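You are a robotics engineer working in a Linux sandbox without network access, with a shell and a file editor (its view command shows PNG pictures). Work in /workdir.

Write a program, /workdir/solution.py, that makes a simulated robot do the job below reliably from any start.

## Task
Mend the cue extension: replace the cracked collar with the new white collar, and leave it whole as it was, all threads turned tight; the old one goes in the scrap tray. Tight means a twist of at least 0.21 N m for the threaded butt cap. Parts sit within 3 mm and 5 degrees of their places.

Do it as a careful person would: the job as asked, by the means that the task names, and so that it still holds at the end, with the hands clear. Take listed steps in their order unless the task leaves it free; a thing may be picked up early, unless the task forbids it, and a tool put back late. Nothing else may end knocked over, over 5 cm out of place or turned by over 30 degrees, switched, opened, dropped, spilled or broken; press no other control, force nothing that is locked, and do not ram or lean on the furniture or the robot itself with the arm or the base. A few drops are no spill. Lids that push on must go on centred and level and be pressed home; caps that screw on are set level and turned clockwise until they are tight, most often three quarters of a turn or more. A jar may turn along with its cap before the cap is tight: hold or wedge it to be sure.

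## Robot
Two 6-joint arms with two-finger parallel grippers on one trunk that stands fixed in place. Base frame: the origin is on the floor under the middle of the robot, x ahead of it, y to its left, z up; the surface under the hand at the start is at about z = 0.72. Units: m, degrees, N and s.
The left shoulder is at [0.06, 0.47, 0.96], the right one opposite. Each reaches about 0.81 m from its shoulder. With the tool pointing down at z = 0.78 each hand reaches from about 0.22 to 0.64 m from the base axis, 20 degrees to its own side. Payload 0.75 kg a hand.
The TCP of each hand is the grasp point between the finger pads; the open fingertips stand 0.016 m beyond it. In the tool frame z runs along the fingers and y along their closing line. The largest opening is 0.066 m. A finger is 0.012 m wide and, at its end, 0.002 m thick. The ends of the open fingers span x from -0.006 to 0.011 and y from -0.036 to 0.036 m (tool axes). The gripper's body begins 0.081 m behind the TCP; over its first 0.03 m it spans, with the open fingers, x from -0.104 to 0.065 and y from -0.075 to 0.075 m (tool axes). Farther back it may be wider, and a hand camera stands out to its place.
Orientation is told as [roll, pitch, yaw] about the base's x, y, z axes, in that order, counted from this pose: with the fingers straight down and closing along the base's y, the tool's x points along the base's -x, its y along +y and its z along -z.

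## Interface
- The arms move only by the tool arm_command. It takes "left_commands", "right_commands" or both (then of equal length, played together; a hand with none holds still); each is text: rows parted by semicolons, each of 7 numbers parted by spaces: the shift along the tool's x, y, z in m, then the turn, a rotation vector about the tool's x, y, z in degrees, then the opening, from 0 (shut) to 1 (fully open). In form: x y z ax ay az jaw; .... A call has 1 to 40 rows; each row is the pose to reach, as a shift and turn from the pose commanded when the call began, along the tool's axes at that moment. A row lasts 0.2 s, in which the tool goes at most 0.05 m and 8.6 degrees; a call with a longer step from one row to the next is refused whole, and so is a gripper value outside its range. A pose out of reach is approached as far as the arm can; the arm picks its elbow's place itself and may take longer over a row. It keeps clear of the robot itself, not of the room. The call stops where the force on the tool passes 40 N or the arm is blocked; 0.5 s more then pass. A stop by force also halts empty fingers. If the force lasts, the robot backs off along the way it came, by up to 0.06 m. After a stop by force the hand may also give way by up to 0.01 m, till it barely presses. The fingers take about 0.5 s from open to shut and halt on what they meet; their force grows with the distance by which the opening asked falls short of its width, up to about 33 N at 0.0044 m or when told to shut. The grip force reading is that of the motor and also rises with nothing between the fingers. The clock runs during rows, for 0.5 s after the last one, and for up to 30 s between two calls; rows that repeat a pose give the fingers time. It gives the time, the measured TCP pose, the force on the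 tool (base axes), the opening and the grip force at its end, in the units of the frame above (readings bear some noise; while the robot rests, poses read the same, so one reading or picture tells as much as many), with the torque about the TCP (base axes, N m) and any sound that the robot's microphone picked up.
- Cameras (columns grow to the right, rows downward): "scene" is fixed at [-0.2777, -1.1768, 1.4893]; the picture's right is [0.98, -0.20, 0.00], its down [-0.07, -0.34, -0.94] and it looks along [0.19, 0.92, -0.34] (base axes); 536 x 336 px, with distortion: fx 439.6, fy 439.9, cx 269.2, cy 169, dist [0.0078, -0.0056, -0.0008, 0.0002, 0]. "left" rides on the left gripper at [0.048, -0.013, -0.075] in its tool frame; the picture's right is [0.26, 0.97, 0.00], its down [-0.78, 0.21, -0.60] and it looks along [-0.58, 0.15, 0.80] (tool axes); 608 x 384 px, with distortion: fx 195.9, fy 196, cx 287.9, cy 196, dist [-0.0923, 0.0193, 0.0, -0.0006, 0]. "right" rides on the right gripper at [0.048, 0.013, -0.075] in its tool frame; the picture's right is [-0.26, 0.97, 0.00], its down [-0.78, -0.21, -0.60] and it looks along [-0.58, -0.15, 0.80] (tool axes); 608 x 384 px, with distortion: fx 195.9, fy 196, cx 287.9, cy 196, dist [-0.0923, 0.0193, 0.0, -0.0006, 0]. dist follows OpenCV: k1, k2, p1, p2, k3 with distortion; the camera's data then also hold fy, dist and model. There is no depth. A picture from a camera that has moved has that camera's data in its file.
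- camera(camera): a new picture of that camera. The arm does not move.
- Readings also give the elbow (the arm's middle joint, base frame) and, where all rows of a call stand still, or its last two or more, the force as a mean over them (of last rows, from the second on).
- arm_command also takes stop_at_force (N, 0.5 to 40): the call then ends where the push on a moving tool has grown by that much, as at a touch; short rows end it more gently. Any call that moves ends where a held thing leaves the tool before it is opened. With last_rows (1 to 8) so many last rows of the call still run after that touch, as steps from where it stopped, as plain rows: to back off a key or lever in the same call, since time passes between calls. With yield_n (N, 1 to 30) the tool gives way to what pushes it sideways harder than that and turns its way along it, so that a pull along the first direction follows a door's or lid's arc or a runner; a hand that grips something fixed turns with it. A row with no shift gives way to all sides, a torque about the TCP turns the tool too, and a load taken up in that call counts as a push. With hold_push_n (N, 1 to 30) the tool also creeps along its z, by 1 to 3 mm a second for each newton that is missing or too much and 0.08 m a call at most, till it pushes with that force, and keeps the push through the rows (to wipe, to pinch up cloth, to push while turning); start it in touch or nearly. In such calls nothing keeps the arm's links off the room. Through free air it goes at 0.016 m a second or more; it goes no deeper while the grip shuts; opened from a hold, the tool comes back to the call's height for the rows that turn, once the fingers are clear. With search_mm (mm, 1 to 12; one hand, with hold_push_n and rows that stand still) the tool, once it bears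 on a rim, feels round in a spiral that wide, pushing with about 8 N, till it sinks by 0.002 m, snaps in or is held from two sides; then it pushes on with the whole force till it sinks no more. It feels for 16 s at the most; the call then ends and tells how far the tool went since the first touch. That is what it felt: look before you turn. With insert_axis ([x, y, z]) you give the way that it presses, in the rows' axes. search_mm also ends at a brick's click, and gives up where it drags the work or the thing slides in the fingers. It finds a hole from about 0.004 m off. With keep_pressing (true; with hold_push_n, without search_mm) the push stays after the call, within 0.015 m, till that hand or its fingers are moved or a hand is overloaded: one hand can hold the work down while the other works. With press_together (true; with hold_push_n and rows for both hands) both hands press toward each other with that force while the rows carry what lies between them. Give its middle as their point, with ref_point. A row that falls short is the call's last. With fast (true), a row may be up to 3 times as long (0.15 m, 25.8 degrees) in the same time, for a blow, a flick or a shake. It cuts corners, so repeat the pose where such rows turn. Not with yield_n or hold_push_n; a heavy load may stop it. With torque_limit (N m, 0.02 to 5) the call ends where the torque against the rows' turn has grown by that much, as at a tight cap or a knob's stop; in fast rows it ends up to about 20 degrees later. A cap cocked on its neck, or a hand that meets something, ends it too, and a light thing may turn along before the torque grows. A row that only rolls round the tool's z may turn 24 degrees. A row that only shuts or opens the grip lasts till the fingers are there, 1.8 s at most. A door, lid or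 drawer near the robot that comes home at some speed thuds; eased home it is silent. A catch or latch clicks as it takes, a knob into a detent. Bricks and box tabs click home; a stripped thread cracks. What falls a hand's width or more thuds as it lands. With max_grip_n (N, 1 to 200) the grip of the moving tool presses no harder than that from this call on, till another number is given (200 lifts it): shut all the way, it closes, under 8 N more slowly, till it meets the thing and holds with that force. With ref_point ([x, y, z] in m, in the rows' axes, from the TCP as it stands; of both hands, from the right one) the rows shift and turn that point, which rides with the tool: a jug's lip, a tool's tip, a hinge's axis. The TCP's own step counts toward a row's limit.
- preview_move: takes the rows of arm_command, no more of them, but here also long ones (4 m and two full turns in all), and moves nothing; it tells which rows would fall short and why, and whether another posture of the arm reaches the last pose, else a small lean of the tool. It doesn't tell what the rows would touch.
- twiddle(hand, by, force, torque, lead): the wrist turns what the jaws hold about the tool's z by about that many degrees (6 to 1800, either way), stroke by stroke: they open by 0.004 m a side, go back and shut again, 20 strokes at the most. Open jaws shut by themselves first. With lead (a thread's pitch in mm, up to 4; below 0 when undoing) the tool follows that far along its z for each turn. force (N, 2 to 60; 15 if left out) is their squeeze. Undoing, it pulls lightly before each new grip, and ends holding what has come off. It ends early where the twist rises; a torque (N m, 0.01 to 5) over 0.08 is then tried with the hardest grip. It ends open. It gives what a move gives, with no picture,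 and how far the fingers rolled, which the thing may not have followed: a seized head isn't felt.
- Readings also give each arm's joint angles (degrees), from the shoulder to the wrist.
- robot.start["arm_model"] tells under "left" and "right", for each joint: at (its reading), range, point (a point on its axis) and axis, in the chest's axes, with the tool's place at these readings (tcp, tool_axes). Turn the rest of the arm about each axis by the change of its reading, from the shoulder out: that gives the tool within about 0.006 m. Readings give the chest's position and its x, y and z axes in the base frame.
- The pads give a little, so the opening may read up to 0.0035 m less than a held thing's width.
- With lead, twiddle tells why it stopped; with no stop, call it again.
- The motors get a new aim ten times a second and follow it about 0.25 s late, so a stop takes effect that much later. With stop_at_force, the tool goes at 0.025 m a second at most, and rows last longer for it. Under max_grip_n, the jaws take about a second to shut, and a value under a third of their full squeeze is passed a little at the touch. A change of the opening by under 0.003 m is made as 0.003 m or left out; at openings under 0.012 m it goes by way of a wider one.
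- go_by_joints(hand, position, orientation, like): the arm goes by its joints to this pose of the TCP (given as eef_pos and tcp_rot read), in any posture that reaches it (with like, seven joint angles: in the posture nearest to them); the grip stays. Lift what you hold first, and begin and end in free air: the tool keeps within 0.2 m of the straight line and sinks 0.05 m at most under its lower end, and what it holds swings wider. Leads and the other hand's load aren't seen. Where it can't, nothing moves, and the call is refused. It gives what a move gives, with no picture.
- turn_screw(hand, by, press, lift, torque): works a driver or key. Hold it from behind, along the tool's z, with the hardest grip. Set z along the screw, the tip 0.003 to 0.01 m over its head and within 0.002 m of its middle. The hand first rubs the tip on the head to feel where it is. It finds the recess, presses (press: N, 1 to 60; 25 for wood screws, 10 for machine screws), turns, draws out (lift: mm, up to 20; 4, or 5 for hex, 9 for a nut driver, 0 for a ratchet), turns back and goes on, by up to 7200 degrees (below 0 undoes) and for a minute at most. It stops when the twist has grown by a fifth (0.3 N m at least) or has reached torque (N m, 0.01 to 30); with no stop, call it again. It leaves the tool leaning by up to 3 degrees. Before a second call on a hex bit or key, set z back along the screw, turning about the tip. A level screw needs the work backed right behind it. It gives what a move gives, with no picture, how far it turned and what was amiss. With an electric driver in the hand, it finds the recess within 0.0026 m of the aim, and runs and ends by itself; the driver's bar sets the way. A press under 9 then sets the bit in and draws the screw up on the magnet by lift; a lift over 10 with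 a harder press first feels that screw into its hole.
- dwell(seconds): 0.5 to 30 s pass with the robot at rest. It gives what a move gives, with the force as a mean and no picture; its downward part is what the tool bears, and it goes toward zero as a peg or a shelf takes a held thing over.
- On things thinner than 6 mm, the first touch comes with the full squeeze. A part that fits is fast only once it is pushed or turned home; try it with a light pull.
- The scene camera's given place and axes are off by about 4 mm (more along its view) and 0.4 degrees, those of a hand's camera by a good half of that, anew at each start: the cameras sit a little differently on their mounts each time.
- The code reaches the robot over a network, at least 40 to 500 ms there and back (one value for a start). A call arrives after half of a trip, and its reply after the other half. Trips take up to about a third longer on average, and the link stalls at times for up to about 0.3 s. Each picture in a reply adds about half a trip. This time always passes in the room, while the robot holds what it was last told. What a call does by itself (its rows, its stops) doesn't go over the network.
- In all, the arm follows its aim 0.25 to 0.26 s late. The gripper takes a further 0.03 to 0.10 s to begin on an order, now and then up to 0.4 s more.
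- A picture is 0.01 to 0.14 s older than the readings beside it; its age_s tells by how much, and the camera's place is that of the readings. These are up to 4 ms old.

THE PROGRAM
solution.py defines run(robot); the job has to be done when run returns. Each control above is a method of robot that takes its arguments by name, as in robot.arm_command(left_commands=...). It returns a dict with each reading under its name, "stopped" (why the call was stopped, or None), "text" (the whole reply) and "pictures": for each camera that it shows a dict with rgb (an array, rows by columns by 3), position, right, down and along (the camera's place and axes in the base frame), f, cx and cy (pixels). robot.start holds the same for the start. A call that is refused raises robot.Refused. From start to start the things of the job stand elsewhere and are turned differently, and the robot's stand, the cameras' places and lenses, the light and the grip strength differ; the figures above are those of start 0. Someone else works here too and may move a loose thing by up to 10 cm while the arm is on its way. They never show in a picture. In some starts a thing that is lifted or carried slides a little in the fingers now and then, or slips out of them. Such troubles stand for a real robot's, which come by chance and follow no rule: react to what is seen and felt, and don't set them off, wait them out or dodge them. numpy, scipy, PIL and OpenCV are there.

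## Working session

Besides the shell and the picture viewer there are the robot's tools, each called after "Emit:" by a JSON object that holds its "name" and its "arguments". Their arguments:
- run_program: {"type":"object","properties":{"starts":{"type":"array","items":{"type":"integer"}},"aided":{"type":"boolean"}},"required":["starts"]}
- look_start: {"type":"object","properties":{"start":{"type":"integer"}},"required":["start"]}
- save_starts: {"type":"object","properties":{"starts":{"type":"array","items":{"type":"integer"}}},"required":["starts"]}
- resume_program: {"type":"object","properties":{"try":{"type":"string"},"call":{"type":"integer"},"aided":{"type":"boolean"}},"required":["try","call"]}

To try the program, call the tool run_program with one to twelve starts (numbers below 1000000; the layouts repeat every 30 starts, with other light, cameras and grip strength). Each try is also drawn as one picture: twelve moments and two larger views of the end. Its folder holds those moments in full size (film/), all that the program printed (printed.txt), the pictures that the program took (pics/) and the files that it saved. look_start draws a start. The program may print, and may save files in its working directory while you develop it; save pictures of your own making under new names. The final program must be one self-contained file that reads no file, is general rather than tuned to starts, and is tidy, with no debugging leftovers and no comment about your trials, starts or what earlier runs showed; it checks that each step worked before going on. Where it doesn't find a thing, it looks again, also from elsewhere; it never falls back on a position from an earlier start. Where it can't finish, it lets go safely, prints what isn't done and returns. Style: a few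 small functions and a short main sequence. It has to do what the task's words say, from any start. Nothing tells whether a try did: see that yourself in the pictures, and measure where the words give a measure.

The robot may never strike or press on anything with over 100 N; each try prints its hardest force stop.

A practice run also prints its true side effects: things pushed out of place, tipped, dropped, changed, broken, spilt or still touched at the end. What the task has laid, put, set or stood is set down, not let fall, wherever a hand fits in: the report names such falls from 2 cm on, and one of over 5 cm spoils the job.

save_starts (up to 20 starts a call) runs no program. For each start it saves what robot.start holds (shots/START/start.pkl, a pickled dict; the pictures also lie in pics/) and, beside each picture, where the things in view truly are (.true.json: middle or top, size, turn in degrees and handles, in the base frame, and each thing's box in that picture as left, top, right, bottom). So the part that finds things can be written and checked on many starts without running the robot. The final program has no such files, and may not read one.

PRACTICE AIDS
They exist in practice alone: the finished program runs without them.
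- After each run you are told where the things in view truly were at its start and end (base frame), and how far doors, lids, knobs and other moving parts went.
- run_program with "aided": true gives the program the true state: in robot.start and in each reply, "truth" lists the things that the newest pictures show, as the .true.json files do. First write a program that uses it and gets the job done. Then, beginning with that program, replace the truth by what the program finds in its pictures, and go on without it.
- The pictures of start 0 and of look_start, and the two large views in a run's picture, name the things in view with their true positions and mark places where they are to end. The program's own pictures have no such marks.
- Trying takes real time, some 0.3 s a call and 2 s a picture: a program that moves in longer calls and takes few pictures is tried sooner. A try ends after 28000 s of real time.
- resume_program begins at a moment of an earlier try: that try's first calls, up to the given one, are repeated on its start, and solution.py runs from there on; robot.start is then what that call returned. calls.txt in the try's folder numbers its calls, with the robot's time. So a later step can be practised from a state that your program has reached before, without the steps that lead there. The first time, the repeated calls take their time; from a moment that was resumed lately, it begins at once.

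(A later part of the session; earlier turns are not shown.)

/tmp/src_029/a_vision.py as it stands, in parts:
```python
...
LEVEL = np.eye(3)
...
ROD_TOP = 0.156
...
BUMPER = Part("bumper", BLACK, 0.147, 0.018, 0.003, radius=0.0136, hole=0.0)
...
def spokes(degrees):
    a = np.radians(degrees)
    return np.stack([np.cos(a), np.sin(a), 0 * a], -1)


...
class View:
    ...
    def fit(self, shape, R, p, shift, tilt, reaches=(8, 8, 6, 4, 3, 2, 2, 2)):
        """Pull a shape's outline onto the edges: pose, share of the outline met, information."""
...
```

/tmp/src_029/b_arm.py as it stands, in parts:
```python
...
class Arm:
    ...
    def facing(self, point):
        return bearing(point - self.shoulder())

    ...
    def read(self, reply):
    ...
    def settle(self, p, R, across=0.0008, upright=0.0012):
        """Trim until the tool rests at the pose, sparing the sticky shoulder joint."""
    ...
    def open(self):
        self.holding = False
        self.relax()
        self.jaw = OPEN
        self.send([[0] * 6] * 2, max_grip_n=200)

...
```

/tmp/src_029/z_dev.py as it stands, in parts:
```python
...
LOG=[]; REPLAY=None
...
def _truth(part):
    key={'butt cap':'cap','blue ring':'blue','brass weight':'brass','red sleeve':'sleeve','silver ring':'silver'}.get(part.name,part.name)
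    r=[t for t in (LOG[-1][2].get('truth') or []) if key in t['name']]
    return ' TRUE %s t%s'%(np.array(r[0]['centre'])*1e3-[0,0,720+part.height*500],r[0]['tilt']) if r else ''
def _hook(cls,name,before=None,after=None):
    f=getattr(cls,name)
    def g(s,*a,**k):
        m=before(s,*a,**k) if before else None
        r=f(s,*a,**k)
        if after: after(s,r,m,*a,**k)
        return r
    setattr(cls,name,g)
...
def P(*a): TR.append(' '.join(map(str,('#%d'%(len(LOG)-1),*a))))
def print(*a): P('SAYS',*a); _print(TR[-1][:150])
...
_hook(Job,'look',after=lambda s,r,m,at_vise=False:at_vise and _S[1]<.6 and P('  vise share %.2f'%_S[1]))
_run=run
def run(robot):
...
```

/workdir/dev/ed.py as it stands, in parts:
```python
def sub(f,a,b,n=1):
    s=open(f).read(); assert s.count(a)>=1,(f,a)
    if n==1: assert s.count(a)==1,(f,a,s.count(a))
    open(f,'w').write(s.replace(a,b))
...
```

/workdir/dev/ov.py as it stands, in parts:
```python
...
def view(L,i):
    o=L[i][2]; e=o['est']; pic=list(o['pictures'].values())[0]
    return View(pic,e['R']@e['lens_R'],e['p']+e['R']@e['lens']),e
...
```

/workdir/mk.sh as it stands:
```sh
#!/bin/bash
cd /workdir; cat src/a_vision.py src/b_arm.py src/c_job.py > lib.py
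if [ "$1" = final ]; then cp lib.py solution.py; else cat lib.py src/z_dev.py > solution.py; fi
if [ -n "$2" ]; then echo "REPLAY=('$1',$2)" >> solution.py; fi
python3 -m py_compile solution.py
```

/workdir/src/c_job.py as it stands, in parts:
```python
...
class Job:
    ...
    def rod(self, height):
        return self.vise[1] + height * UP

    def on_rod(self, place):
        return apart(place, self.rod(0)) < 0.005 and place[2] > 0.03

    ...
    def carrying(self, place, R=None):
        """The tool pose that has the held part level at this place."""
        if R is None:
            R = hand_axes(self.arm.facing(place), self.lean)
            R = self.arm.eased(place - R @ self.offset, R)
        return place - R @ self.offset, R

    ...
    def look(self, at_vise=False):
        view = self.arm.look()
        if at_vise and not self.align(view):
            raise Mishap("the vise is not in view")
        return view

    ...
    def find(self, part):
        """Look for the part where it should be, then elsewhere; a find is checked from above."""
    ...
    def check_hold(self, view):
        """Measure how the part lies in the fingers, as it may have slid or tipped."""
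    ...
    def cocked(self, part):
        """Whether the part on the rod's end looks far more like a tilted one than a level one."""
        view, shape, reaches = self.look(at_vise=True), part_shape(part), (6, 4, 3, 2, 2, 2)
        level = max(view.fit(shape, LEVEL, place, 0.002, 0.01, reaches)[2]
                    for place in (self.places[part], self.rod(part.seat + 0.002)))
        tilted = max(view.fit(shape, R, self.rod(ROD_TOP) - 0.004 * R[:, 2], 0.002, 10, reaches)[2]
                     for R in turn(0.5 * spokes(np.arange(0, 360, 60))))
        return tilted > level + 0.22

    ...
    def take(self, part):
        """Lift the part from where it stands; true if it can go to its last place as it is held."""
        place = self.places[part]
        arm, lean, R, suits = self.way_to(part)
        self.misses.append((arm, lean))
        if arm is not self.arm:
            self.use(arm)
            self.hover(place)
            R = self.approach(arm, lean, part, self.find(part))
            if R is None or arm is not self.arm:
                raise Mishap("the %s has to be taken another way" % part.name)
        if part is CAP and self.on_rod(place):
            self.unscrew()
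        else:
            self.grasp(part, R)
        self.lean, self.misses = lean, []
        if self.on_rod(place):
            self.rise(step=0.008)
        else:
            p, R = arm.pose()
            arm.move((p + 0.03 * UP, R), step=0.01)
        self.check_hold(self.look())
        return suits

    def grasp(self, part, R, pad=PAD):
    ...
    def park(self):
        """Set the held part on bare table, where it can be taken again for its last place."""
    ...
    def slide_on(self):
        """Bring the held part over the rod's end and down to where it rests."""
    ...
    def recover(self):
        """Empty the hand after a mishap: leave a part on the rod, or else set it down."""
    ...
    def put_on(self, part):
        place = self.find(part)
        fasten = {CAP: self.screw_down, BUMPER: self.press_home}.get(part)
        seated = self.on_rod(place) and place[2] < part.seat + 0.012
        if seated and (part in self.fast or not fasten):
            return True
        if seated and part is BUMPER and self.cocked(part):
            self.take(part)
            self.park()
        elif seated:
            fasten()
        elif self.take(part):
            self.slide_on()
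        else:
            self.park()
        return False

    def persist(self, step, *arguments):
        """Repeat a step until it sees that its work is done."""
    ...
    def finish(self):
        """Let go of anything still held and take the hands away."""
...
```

```bash
cd /workdir; python3 - <<'E'
import sys; sys.path.insert(0,'dev')
from ed import *
sub(C,'''        level = max(view.fit(shape, LEVEL, place, 0.002, 0.01, reaches)[2]
                    for place in (self.places[part], self.rod(part.seat + 0.002)))
''','''        level = view.fit(shape, LEVEL, self.places[part], 0.002, 0.01, reaches)[2]
''')
sub(C,'level + 0.22','level + 0.24')
sub(C,'''        seated = self.on_rod(place) and place[2] < part.seat + 0.012
        if seated and (part in self.fast or not fasten):
            return True
        if seated and part is BUMPER and self.cocked(part):
            self.take(part)
            self.park()
        elif seated:
            fasten()
''','''        down = self.on_rod(place) and place[2] < part.seat + (0.006 if part is BUMPER else 0.012)
        if down and (part in self.fast or not fasten):
            return True
        if down and not (part is BUMPER and self.cocked(part)):
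            fasten()
''')
sub(C,'''        self.check_hold(self.look())
        return suits
''','''        self.check_hold(self.look())
        return suits and abs(self.lean - lean) < 12
''')
sub(D,"_run=run","_hook(Job,'cocked',after=lambda s,r,m,part:P(' cocked',r,_truth(part)))\n_run=run")
import glob,re
n=0
for f in sorted(glob.glob('runs/01[6-9]*/trace.txt')+glob.glob('runs/02*/trace.txt')):
    L=open(f).read().split('\n'); cur=''
    for i,l in enumerate(L):
        if re.search('PUT_ON|TAKE_OFF|SCRAP',l): cur=l
        if ' hold ' in l:
            n+=1; lean=float(l.split('lean')[1].split()[0])
            if min(abs(lean-x) for x in (0,10,16,22,28,34))>0.3: print(f[5:-10],cur,l[:130])
print(n)
E
cat > /tmp/exp2.py <<'E'


# ======== experiment ========
def run(robot):
    job = Job(robot)
    job.persist(job.survey)
    job.persist(job.take_off, BUMPER)
    inward = [0]
    def line_up(s, gap):
        s.check_hold(s.look(at_vise=True))
        off = -inward[0] * spokes(np.array(s.arm.facing(s.rod(0))))
        s.arm.settle(*s.carrying(s.rod(ROD_TOP + gap) + off), across=0.0005, upright=0.002)
    Job.line_up = line_up
    for k in range(12):
        try:
            job.recover()
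            job.find(BUMPER)
            if not job.take(BUMPER):
                job.park(); continue
            inward[0] = (0, 0.0007)[k % 2]
            n = len(LOG)
            job.slide_on()
            searched = any('search_mm' in e[1] for e in LOG[n:])
            job.find(BUMPER)
            c = job.cocked(BUMPER)
            P('RESULT', inward[0], 'search', searched, 'cocked', c, _truth(BUMPER), job.arm.heard)
        except (GiveUp, *job.mishaps) as m:
            P('MISHAP', m)
    job.persist(job.put_on, BUMPER)
    job.finish()
E
cat src/a_vision.py src/b_arm.py src/c_job.py /tmp/exp2.py src/z_dev.py > solution.py; python3 -m py_compile solution.py
```

```text
016_start113 #150 TAKE_OFF brass weight #168  hold [ 5.22 -0.12 21.38] lean 10.9 0.86 at [513.45 130.16 170.68]  TRUE [516. 110. 171.] t0
016_start113 #150 TAKE_OFF brass weight #170  hold [ 5.12 -0.01 21.69] lean 10.9 0.88 at [434.07 277.05 180.72]  TRUE [428. 256. 180.] t1
017_start121 #501 PUT_ON bumper #522  hold [ 5.1  -0.1  19.27] lean 23.6 0.80 at [232.91 -53.08  27.89]  TRUE [217. -38.  29.] t0
017_start121 #501 PUT_ON bumper #526  hold [ 4.84  0.23 19.81] lean 23.6 0.82 at [281.46  18.63 181.42]  TRUE [268.  30. 184.] t4
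017_start128 #69 TAKE_OFF butt cap #126  hold [-0.1   0.22 19.8 ] lean 2.3 0.84 at [408.23  70.41 172.97]  TRUE [415.  60. 175.] t2
017_start128 #69 TAKE_OFF butt cap #128  hold [-0.3   0.39 20.11] lean 2.3 0.86 at [334.61 134.36 179.43]  TRUE [338. 124. 179.] t2
018_start150 #19 TAKE_OFF bumper #30  hold [ 4.02 -0.02 18.29] lean 5.7 0.75 at [404.71 -43.16 168.67]  TRUE [413. -42. 170.] t0
018_start150 #19 TAKE_OFF bumper #32  hold [ 4.09  0.26 18.16] lean 5.7 0.82 at [ 362.38 -143.42  181.4 ]  TRUE [ 369. -141.  182.] t3
018_start155 #504 PUT_ON bumper #518  hold [ 3.9   0.38 20.8 ] lean 3.6 0.90 at [410.95  48.51 171.82]  TRUE [413.  60. 174.] t1
018_start155 #504 PUT_ON bumper #520  hold [ 4.52 -0.11 19.58] lean 3.6 0.88 at [410.58  49.16 164.64]  TRUE [415.  60. 165.] t7
018_start165 #20 TAKE_OFF bumper #37  hold [ 5.8   0.21 17.99] lean 13.1 0.80 at [ 315.23 -132.04  181.89]  TRUE [ 339. -139.  181.] t1
018_start169 #520 PUT_ON bumper #534  hold [ 3.39  0.25 21.78] lean 9.5 0.82 at [396.4   48.97 172.94]  TRUE [413.  61. 175.] t0
018_start169 #520 PUT_ON bumper #537  hold [ 3.97 -0.01 20.61] lean 9.5 0.85 at [396.83  49.58 164.04]  TRUE [415.  61. 165.] t1
018_start175 #113 TAKE_OFF blue ring #123  hold [ 3.63 -0.06 19.59] lean 8.3 0.89 at [417.09  64.2  170.21]  TRUE [414.  60. 172.] t0
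018_start175 #113 TAKE_OFF blue ring #125  hold [ 3.46  0.16 19.96] lean 8.3 0.84 at [294.22  41.21 178.24]  TRUE [293.  28. 179.] t1
018_start178 #314 PUT_ON silver ring #330  hold [ 2.49  0.08 26.01] lean 16.7 0.84 at [416.68  60.61 174.04]  TRUE [416.  59. 176.] t7
018_start178 #314 PUT_ON silver ring #334  hold [ 2.59  0.12 25.83] lean 16.7 0.80 at [415.09  60.42 163.19]  TRUE [414.  60. 165.] t0
027_start5063 #22 TAKE_OFF bumper #36  hold [ 6.49  0.2  20.08] lean 12.6 0.85 at [512.35 129.81 172.05] 
027_start5063 #22 TAKE_OFF bumper #38  hold [ 6.51 -0.09 19.9 ] lean 12.6 0.88 at [382.48  92.44 177.22] 
027_start5460 #311 PUT_ON brass weight #329  hold [ 4.14  0.16 18.35] lean 12.8 0.75 at [405.44 -42.24 161.77] 
027_start5460 #456 PUT_ON bumper #468  hold [ 3.96 -0.35 21.4 ] lean 1.6 0.80 at [ 321.75 -133.96   29.5 ] 
027_start5460 #456 PUT_ON bumper #471  hold [ 3.82 -0.18 21.81] lean 1.6 0.82 at [406.59 -39.35 172.41] 
027_start5460 #456 PUT_ON bumper #475  hold [ 4.7   0.16 19.92] lean 1.6 0.78 at [404.36 -42.07 165.94] 
027_start5599 #172 TAKE_OFF silver ring #182  hold [ 3.74 -0.04 19.29] lean 5.5 0.73 at [398.07  48.   171.36] 
027_start5599 #172 TAKE_OFF silver ring #184  hold [ 3.6   0.17 19.87] lean 5.5 0.80 at [414.45 268.96 176.18] 
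028_start6001 #130 TAKE_OFF blue ring #142  hold [ 3.65 -0.29 19.07] lean 7.9 0.80 at [ 473.42 -192.69  179.82] 
028_start6031 #349 PUT_ON blue ring #368  hold [ 4.   -0.11 18.9 ] lean 8.6 0.86 at [428.42 -44.54 162.23] 
028_start6158 #558 PUT_ON bumper #571  hold [ 5.64  0.15 20.78] lean 9.5 0.90 at [407.63  68.56 172.67] 
028_start6158 #558 PUT_ON bumper #574  hold [ 6.34 -0.11 19.22] lean 9.5 0.85 at [409.12  68.72 164.87] 
2143
```

Emit:
{"name": "run_program", "arguments": {"starts": [7248,6158,5460,178,130,179], "aided": true}}

```text
start 7248: the program ran to its end; ended at 428 s after 410 calls; force stops 0; side effects: none; picture: runs/032_start7248/film.png
truly, at the start (base frame, m): white collar middle [0.329, 0.15, 0.729], turned -63.0 degrees; silver trim ring middle [0.415, 0.06, 0.788], turned -90.0 degrees; red wooden sleeve middle [0.415, 0.06, 0.807], turned -90.0 degrees; brass balance weight middle [0.415, 0.06, 0.828], turned -90.0 degrees; blue inlay ring middle [0.415, 0.06, 0.84], turned -90.0 degrees; threaded butt cap middle [0.415, 0.06, 0.855], turned -90.0 degrees; push-on bumper middle [0.415, 0.06, 0.876], turned -90.0 degrees; cracked collar middle [0.415, 0.06, 0.774], turned -90.0 degrees; scrap tray top [0.455, -0.1, 0.724], turned -90.0 degrees; orange scrap tray middle [0.455, -0.1, 0.732], turned -90.0 degrees
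truly, at the end (base frame, m): silver trim ring middle [0.415, 0.06, 0.788], turned -90.0 degrees; red wooden sleeve middle [0.415, 0.06, 0.807], turned -90.0 degrees; brass balance weight middle [0.415, 0.06, 0.828], turned -90.0 degrees; blue inlay ring middle [0.415, 0.06, 0.84], turned -90.0 degrees; threaded butt cap middle [0.415, 0.06, 0.855], turned -90.0 degrees; push-on bumper middle [0.415, 0.06, 0.876], turned -90.0 degrees; cracked collar middle [0.415, 0.06, 0.774], turned -90.0 degrees; scrap tray top [0.455, -0.1, 0.724], turned -90.0 degrees; red tape gun middle [0.364, 0.465, 0.749], turned 0.0 degrees; orange scrap tray middle [0.455, -0.1, 0.732], turned -90.0 degrees

start 6158: the program ran to its end; ended at 557 s after 426 calls; force stops 0; side effects: none; picture: runs/032_start6158/film.png
truly, at the start (base frame, m): white collar middle [0.237, 0.15, 0.729], turned 142.0 degrees; silver trim ring middle [0.415, 0.06, 0.788], turned -90.0 degrees; red wooden sleeve middle [0.415, 0.06, 0.807], turned -90.0 degrees; brass balance weight middle [0.415, 0.06, 0.828], turned -90.0 degrees; blue inlay ring middle [0.415, 0.06, 0.84], turned -90.0 degrees; threaded butt cap middle [0.415, 0.06, 0.855], turned -90.0 degrees; push-on bumper middle [0.415, 0.06, 0.876], turned -90.0 degrees; cracked collar middle [0.415, 0.06, 0.774], turned -90.0 degrees; scrap tray top [0.455, -0.1, 0.724], turned -90.0 degrees; orange scrap tray middle [0.455, -0.1, 0.732], turned -90.0 degrees
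truly, at the end (base frame, m): white collar middle [0.237, 0.15, 0.729], turned 142.0 degrees; silver trim ring middle [0.415, 0.06, 0.788], turned -90.0 degrees; red wooden sleeve middle [0.415, 0.06, 0.807], turned -90.0 degrees; brass balance weight middle [0.415, 0.06, 0.828], turned -90.0 degrees; blue inlay ring middle [0.415, 0.06, 0.84], turned -90.0 degrees; threaded butt cap middle [0.415, 0.06, 0.855], turned -90.0 degrees; push-on bumper middle [0.415, 0.06, 0.876], turned -110.0 degrees; cracked collar middle [0.415, 0.06, 0.774], turned -90.0 degrees; scrap tray top [0.455, -0.1, 0.724], turned -90.0 degrees; red tape gun middle [0.364, 0.465, 0.749], turned 0.0 degrees; orange scrap tray middle [0.455, -0.1, 0.732], turned -90.0 degrees
truly, parts that move: brown carton back wall turns from 90 (shut) to 0 (open) degrees: 178 at the start, 178 to 178 on the way, 178 at the end; brown carton back top flap turns from 90 (shut) to 0 (open) degrees: 0 at the start, 0 to 0 on the way, 0 at the end; brown carton back bottom flap turns from 90 (shut) to 0 (open) degrees: 0 at the start, 0 to 0 on the way, 0 at the end; brown carton right wall turns from 90 (shut) to 0 (open) degrees: 2 at the start, 2 to 2 on the way, 2 at the end; brown carton right top flap turns from 90 (shut) to 0 (open) degrees: -0 at the start, -0 to -0 on the way, -0 at the end; brown carton right bottom flap turns from 90 (shut) to 0 (open) degrees: -0 at the start, -0 to -0 on the way, -0 at the end

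start 5460: the program ran to its end; ended at 395 s after 373 calls; force stops 0; side effects: none; picture: runs/032_start5460/film.png
truly, at the start (base frame, m): white collar middle [0.306, 0.049, 0.729], turned 108.0 degrees; silver trim ring middle [0.415, -0.04, 0.788], turned -90.0 degrees; red wooden sleeve middle [0.415, -0.04, 0.807], turned -90.0 degrees; brass balance weight middle [0.415, -0.04, 0.828], turned -90.0 degrees; blue inlay ring middle [0.415, -0.04, 0.84], turned -90.0 degrees; threaded butt cap middle [0.415, -0.04, 0.855], turned -90.0 degrees; push-on bumper middle [0.415, -0.04, 0.876], turned -90.0 degrees; cracked collar middle [0.415, -0.04, 0.774], turned -90.0 degrees; scrap tray top [0.455, -0.2, 0.724], turned -90.0 degrees; cue extension leaflet middle [0.619, -0.035, 0.853], turned -91.0 degrees; orange scrap tray middle [0.455, -0.2, 0.732], turned -90.0 degrees; red tape gun middle [0.364, 0.365, 0.749], turned 0.0 degrees
truly, at the end (base frame, m): white collar middle [0.306, 0.049, 0.729], turned 108.0 degrees; silver trim ring middle [0.415, -0.04, 0.788], turned -90.0 degrees; red wooden sleeve middle [0.415, -0.04, 0.807], turned -90.0 degrees; brass balance weight middle [0.415, -0.04, 0.828], turned -90.0 degrees; blue inlay ring middle [0.415, -0.04, 0.84], turned -90.0 degrees; threaded butt cap middle [0.415, -0.04, 0.855], turned -90.0 degrees; cracked collar middle [0.415, -0.04, 0.774], turned -90.0 degrees; scrap tray top [0.455, -0.2, 0.724], turned -90.0 degrees; red tape gun middle [0.364, 0.365, 0.749], turned 0.0 degrees; orange scrap tray middle [0.455, -0.2, 0.732], turned -90.0 degrees; brown carton back bottom flap middle [0.316, 0.59, 0.731], turned to 0.0 degrees (shut 90.0, open 0.0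); brown carton back wall middle [0.405, 0.59, 0.731], turned to 178.0 degrees (shut 90.0, open 0.0)
truly, parts that move: brown carton right bottom flap turns from 90 (shut) to 0 (open) degrees: -0 at the start, -0 to -0 on the way, -0 at the end; brown carton back bottom flap turns from 90 (shut) to 0 (open) degrees: 0 at the start, 0 to 0 on the way, 0 at the end; brown carton right wall turns from 90 (shut) to 0 (open) degrees: 2 at the start, 2 to 2 on the way, 2 at the end; brown carton back wall turns from 90 (shut) to 0 (open) degrees: 178 at the start, 178 to 178 on the way, 178 at the end

start 178: the program ran to its end; ended at 379 s after 408 calls; force stops 0; side effects: none; picture: runs/032_start178/film.png
truly, at the start (base frame, m): white collar middle [0.352, 0.01, 0.729], turned 89.0 degrees; silver trim ring middle [0.415, 0.06, 0.788], turned -90.0 degrees; red wooden sleeve middle [0.415, 0.06, 0.807], turned -90.0 degrees; brass balance weight middle [0.415, 0.06, 0.828], turned -90.0 degrees; blue inlay ring middle [0.415, 0.06, 0.84], turned -90.0 degrees; threaded butt cap middle [0.415, 0.06, 0.855], turned -90.0 degrees; push-on bumper middle [0.415, 0.06, 0.876], turned -90.0 degrees; cracked collar middle [0.415, 0.06, 0.774], turned -90.0 degrees; scrap tray top [0.455, -0.1, 0.724], turned -90.0 degrees; orange scrap tray middle [0.455, -0.1, 0.732], turned -90.0 degrees; red tape gun middle [0.364, 0.465, 0.749], turned 0.0 degrees; cue extension leaflet middle [0.721, 0.143, 0.853], turned -100.0 degrees
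truly, at the end (base frame, m): white collar middle [0.352, 0.01, 0.729], turned 89.0 degrees; silver trim ring middle [0.415, 0.06, 0.788], turned -90.0 degrees; red wooden sleeve middle [0.415, 0.06, 0.807], turned -90.0 degrees; brass balance weight middle [0.415, 0.06, 0.828], turned -90.0 degrees; blue inlay ring middle [0.415, 0.06, 0.84], turned -90.0 degrees; threaded butt cap middle [0.415, 0.06, 0.855], turned -90.0 degrees; push-on bumper middle [0.415, 0.06, 0.876], turned -76.0 degrees; cracked collar middle [0.415, 0.06, 0.774], turned -90.0 degrees; scrap tray top [0.455, -0.1, 0.724], turned -90.0 degrees; red tape gun middle [0.364, 0.465, 0.749], turned 0.0 degrees; orange scrap tray middle [0.455, -0.1, 0.732], turned -90.0 degrees

start 130: the program ran to its end; ended at 449 s after 417 calls; force stops 0; side effects: none; picture: runs/032_start130/film.png
truly, at the start (base frame, m): white collar middle [0.376, 0.168, 0.729], turned 116.0 degrees; silver trim ring middle [0.465, 0.11, 0.788], turned -90.0 degrees; red wooden sleeve middle [0.465, 0.11, 0.807], turned -90.0 degrees; threaded butt cap middle [0.465, 0.11, 0.855], turned -90.0 degrees; push-on bumper middle [0.465, 0.11, 0.876], turned -90.0 degrees; cracked collar middle [0.465, 0.11, 0.774], turned -90.0 degrees; scrap tray top [0.505, -0.05, 0.724], turned -90.0 degrees; orange scrap tray middle [0.505, -0.05, 0.732], turned -90.0 degrees; red tape gun middle [0.414, 0.515, 0.749], turned 0.0 degrees
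truly, at the end (base frame, m): white collar middle [0.376, 0.168, 0.729], turned 116.0 degrees; silver trim ring middle [0.465, 0.11, 0.788], turned -90.0 degrees; red wooden sleeve middle [0.465, 0.11, 0.807], turned -90.0 degrees; brass balance weight middle [0.465, 0.11, 0.828], turned -90.0 degrees; blue inlay ring middle [0.465, 0.11, 0.84], turned -90.0 degrees; threaded butt cap middle [0.465, 0.11, 0.855], turned -90.0 degrees; push-on bumper middle [0.465, 0.11, 0.876], turned -82.0 degrees; cracked collar middle [0.465, 0.11, 0.774], turned -90.0 degrees; scrap tray top [0.505, -0.05, 0.724], turned -90.0 degrees; red tape gun middle [0.414, 0.515, 0.749], turned 0.0 degrees

start 179: the program ran to its end; ended at 413 s after 401 calls; force stops 0; side effects: none; picture: runs/032_start179/film.png
truly, at the start (base frame, m): white collar middle [0.52, -0.217, 0.729], turned 74.0 degrees; silver trim ring middle [0.477, -0.18, 0.788], turned -135.0 degrees; red wooden sleeve middle [0.477, -0.18, 0.807], turned -135.0 degrees; brass balance weight middle [0.477, -0.18, 0.828], turned -135.0 degrees; blue inlay ring middle [0.477, -0.18, 0.84], turned -135.0 degrees; threaded butt cap middle [0.477, -0.18, 0.855], turned -135.0 degrees; push-on bumper middle [0.477, -0.18, 0.876], turned -135.0 degrees; cracked collar middle [0.477, -0.18, 0.774], turned -135.0 degrees; scrap tray top [0.416, -0.098, 0.724], turned -144.0 degrees; orange scrap tray middle [0.416, -0.098, 0.732], turned -144.0 degrees
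truly, at the end (base frame, m): white collar middle [0.52, -0.217, 0.729], turned 74.0 degrees; silver trim ring middle [0.477, -0.18, 0.788], turned -135.0 degrees; red wooden sleeve middle [0.477, -0.18, 0.807], turned -135.0 degrees; brass balance weight middle [0.477, -0.18, 0.828], turned -135.0 degrees; blue inlay ring middle [0.477, -0.18, 0.84], turned -135.0 degrees; threaded butt cap middle [0.477, -0.18, 0.855], turned -135.0 degrees; push-on bumper middle [0.477, -0.18, 0.876], turned -149.0 degrees; cracked collar middle [0.477, -0.18, 0.774], turned -135.0 degrees; scrap tray top [0.416, -0.098, 0.724], turned -144.0 degrees; orange scrap tray middle [0.416, -0.098, 0.732], turned -144.0 degrees
```

```bash
cd /workdir; for d in runs/032_*; do echo $d; grep -h "RESULT\|MISHAP\|SAYS" $d/trace.txt | cut -c1-120 | sed 's/TRUE//g; s/RESULT//; s/search //; s/cocked //; s/  */ /g; s/\[[^]]*\]//' | tr '\n' '|'; echo; done; echo; tail -45 runs/032_start5460/trace.txt | grep -v "jump" | cut -c1-160
```

```text
runs/032_start130
#75 0 False False  t0 |#102 0.0007 False False  t0 |#135 0 True False  t0 |#165 0.0007 False False  t0 |#195 0 False False  t0 |#223 0.0007 False False  t0 |#251 0 True False  t0 |#276 0.0007 False False  t0 |#306 0 True False  t0 |#338 0.0007 True False  t0 |#366 0 False False  t0 |#396 0.0007 False False  t0 |
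runs/032_start178
#73 0 False False  t0 |#99 0.0007 False False  t0 |#127 0 True False  t0 |#159 0.0007 False False  t0 |#182 0 False False  t0 |#212 0.0007 True False  t0 |#239 0 False False  t0 |#270 0.0007 True False  t0 |#301 0 False False  t0 |#336 0.0007 True False  t0 |#362 0 False False  t0 |#388 0.0007 False False  t0 |
runs/032_start179
#81 0 False False  t0 |#106 0.0007 False False  t0 |#135 0 False False  t0 |#161 0.0007 False False  t0 |#186 0 False False  t0 |#214 0.0007 False False  t0 |#241 0 True False  t0 |#266 0.0007 False False  t0 |#295 0 False False  t0 |#322 0.0007 False False  t0 |#354 0 False False  t0 |#382 0.0007 True False  t0 |
runs/032_start5460
#47 MISHAP the bumper is not where it was|#79 0.0007 True True  t21 |#134 0.0007 True False  t0 |#161 0 False False  t0 |#186 0.0007 False False  t0 |#214 0 True False  t0 |#241 0.0007 False False  t0 |#271 0 False False  t0 |#299 0.0007 False False  t0 |#325 0 False False  t0 |#352 0.0007 False False  t0 |
runs/032_start6158
#101 0 False False  t0 |#133 0.0007 True True  t24 |#184 0.0007 False False  t0 |#213 0 False False  t0 |#241 0.0007 False False  t0 |#266 0 False False  t0 |#291 0.0007 False False  t0 |#317 0 False False  t0 |#346 0.0007 False False  t0 |#374 0 False False  t0 |#400 0.0007 False False  t0 |
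runs/032_start7248
#82 0 True False  t0 |#112 0.0007 False False  t0 |#142 0 True False  t0 |#167 0.0007 False False  t0 |#195 0 True False  t0 |#219 0.0007 False False  t0 |#248 0 False False  t0 |#275 0.0007 False False  t0 |#304 0 True False  t0 |#335 0.0007 True False  t0 snap|#390 0.0007 True False  t0 |

#315   shut 0.0267
#316  hold [ 3.91  0.22 18.92] lean 5.6 0.72 at [406.22 -41.44 162.94]  TRUE [416. -40. 163.] t4
#317   settle x1 [ 0.45  0.41 -1.15]
#318   press z 168.1 [ 0.02 -0.15  0.85] F 5.2
#319   press z 167.9 [ 0.02 -0.14  2.74] F 4.7
#324  spot [405.24 -42.43 149.93] 0.99 0.90  TRUE [415. -40. 149.] t0
#325  cocked False  TRUE [415. -40. 149.] t0
#325 RESULT 0 search False cocked False  TRUE [415. -40. 149.] t0 
#327  spot [405.31 -42.26 149.36] 1.00 0.88  TRUE [415. -40. 149.] t0
#329  measure [405.33 -42.26 149.04] 0.99 0.95  TRUE [415. -40. 149.] t0
#331  measure [405.36 -42.26 148.84] 0.98 0.90  TRUE [415. -40. 149.] t0
#332   settle x1 [-0.06  0.04 -1.18]
#333   shut 0.0267
#333  grasped [ 4.16 -0.   17.78] q [50. 38. 67.  2. 66. -2.]
#335  hold [ 3.49  0.17 17.7 ] lean 10.0 0.72 at [405.64 -42.57 170.74]  TRUE [415. -41. 171.] t0
#335 slide_on right lean 10.0
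#337  hold [ 3.5   0.19 17.65] lean 10.0 0.70 at [405.97 -40.79 176.76]  TRUE [415. -39. 177.] t0
#340   settle x3 [-0.55 -0.61 -1.23]
#341   shut 0.0267
#342  hold [ 3.59  0.2  17.55] lean 10.0 0.72 at [405.12 -42.89 162.97]  TRUE [414. -41. 163.] t0
#344   settle x2 [ 0.22  0.44 -1.12]
#345   press z 166.0 [-0.23 -0.66  0.13] F 5.4
#346   press z 166.0 [0.22 0.04 2.13] F 7.5
#351  spot [405.65 -41.78 149.25] 0.99 0.97  TRUE [415. -40. 149.] t0
#352  cocked False  TRUE [415. -40. 149.] t0
#352 RESULT 0.0007 search False cocked False  TRUE [415. -40. 149.] t0 
#352 PUT_ON bumper
#354  spot [405.5  -41.94 149.89] 0.99 0.93  TRUE [415. -40. 149.] t0
#355  cocked False  TRUE [415. -40. 149.] t0
#355 press_home right lean 10.0
#358   shut 0.0
#359   settle x1 [-0.17  0.51 -0.55]
#361   bear [408.78 -38.26 186.66] [14.3, 16.7, 1.6]
#361   press z 186.7 [0.38 0.4  0.66] F 1.6
#362   bear [408.51 -38.06 183.1 ] [14.9, 17.0, 0.8]
#362   press z 183.1 [0.1  0.61 1.1 ] F 0.8
#363   bear [408.89 -37.95 181.69] [9.5, 11.4, 12.2]
#363   press z 181.7 [0.48 0.72 3.69] F 12.2
#364   bear [408.62 -38.43 181.82] [7.1, 10.8, 3.6]
#365   bear [408.37 -38.79 181.49] [-7.4, -6.9, 13.7]
#366   bear [408.11 -38.72 181.59] [7.1, 9.0, 12.5]
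#367   HEARD snap
#367   bear [408.08 -38.18 180.57] [6.2, 7.9, 24.5]
#370 PUT_ON bumper
#372  spot [405.56 -42.01 148.05] 0.99 0.88  TRUE [415. -40. 147.] t0
```

```bash
cd /workdir; ./mk.sh final; diff /tmp/final_029.py solution.py; awk 'length>100' solution.py | wc -l; python3 -m pyflakes solution.py 2>&1 | head; md5sum solution.py; cp solution.py /tmp/final_033.py
```

```text
895a896,903
>     def cocked(self, part):
>         """Whether the part on the rod's end looks far more like a tilted one than a level one."""
>         view, shape, reaches = self.look(at_vise=True), part_shape(part), (6, 4, 3, 2, 2, 2)
>         level = view.fit(shape, LEVEL, self.places[part], 0.002, 0.01, reaches)[2]
>         tilted = max(view.fit(shape, R, self.rod(ROD_TOP) - 0.004 * R[:, 2], 0.002, 10, reaches)[2]
>                      for R in turn(0.5 * spokes(np.arange(0, 360, 60))))
>         return tilted > level + 0.24
> 
1006c1014
<         return suits
---
>         return suits and abs(self.lean - lean) < 12
1074a1083,1086
>     def line_up(self, gap):
>         self.check_hold(self.look(at_vise=True))
>         self.arm.settle(*self.carrying(self.rod(ROD_TOP + gap)), across=0.0005, upright=0.002)
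> 
1080,1082c1092,1094
<         for gap in (0.008, 0.003):
<             self.check_hold(self.look(at_vise=True))
<             arm.settle(*self.carrying(self.rod(ROD_TOP + gap)), across=0.0005, upright=0.002)
---
>         self.line_up(0.008)
>         arm.shut()  # with the full squeeze, it does not tip where it meets the rod's end
>         self.line_up(0.003)
1104c1116,1117
<             if "snap" in arm.heard or arm.push > 32:
---
>             slid_off = np.linalg.norm(arm.pose()[0] - p) > 0.012
>             if "snap" in arm.heard or arm.push > 32 or slid_off:
1200,1202c1213,1216
<         if self.on_rod(place) and place[2] < part.seat + (0.006 if part is BUMPER else 0.012):
<             if part in self.fast or not fasten:
<                 return True
---
>         down = self.on_rod(place) and place[2] < part.seat + (0.006 if part is BUMPER else 0.012)
>         if down and (part in self.fast or not fasten):
>             return True
>         if down and not (part is BUMPER and self.cocked(part)):
0
python3.13: No module named pyflakes
e11071a2dacb254b5bf6e4bcc2b1d29f  solution.py
```

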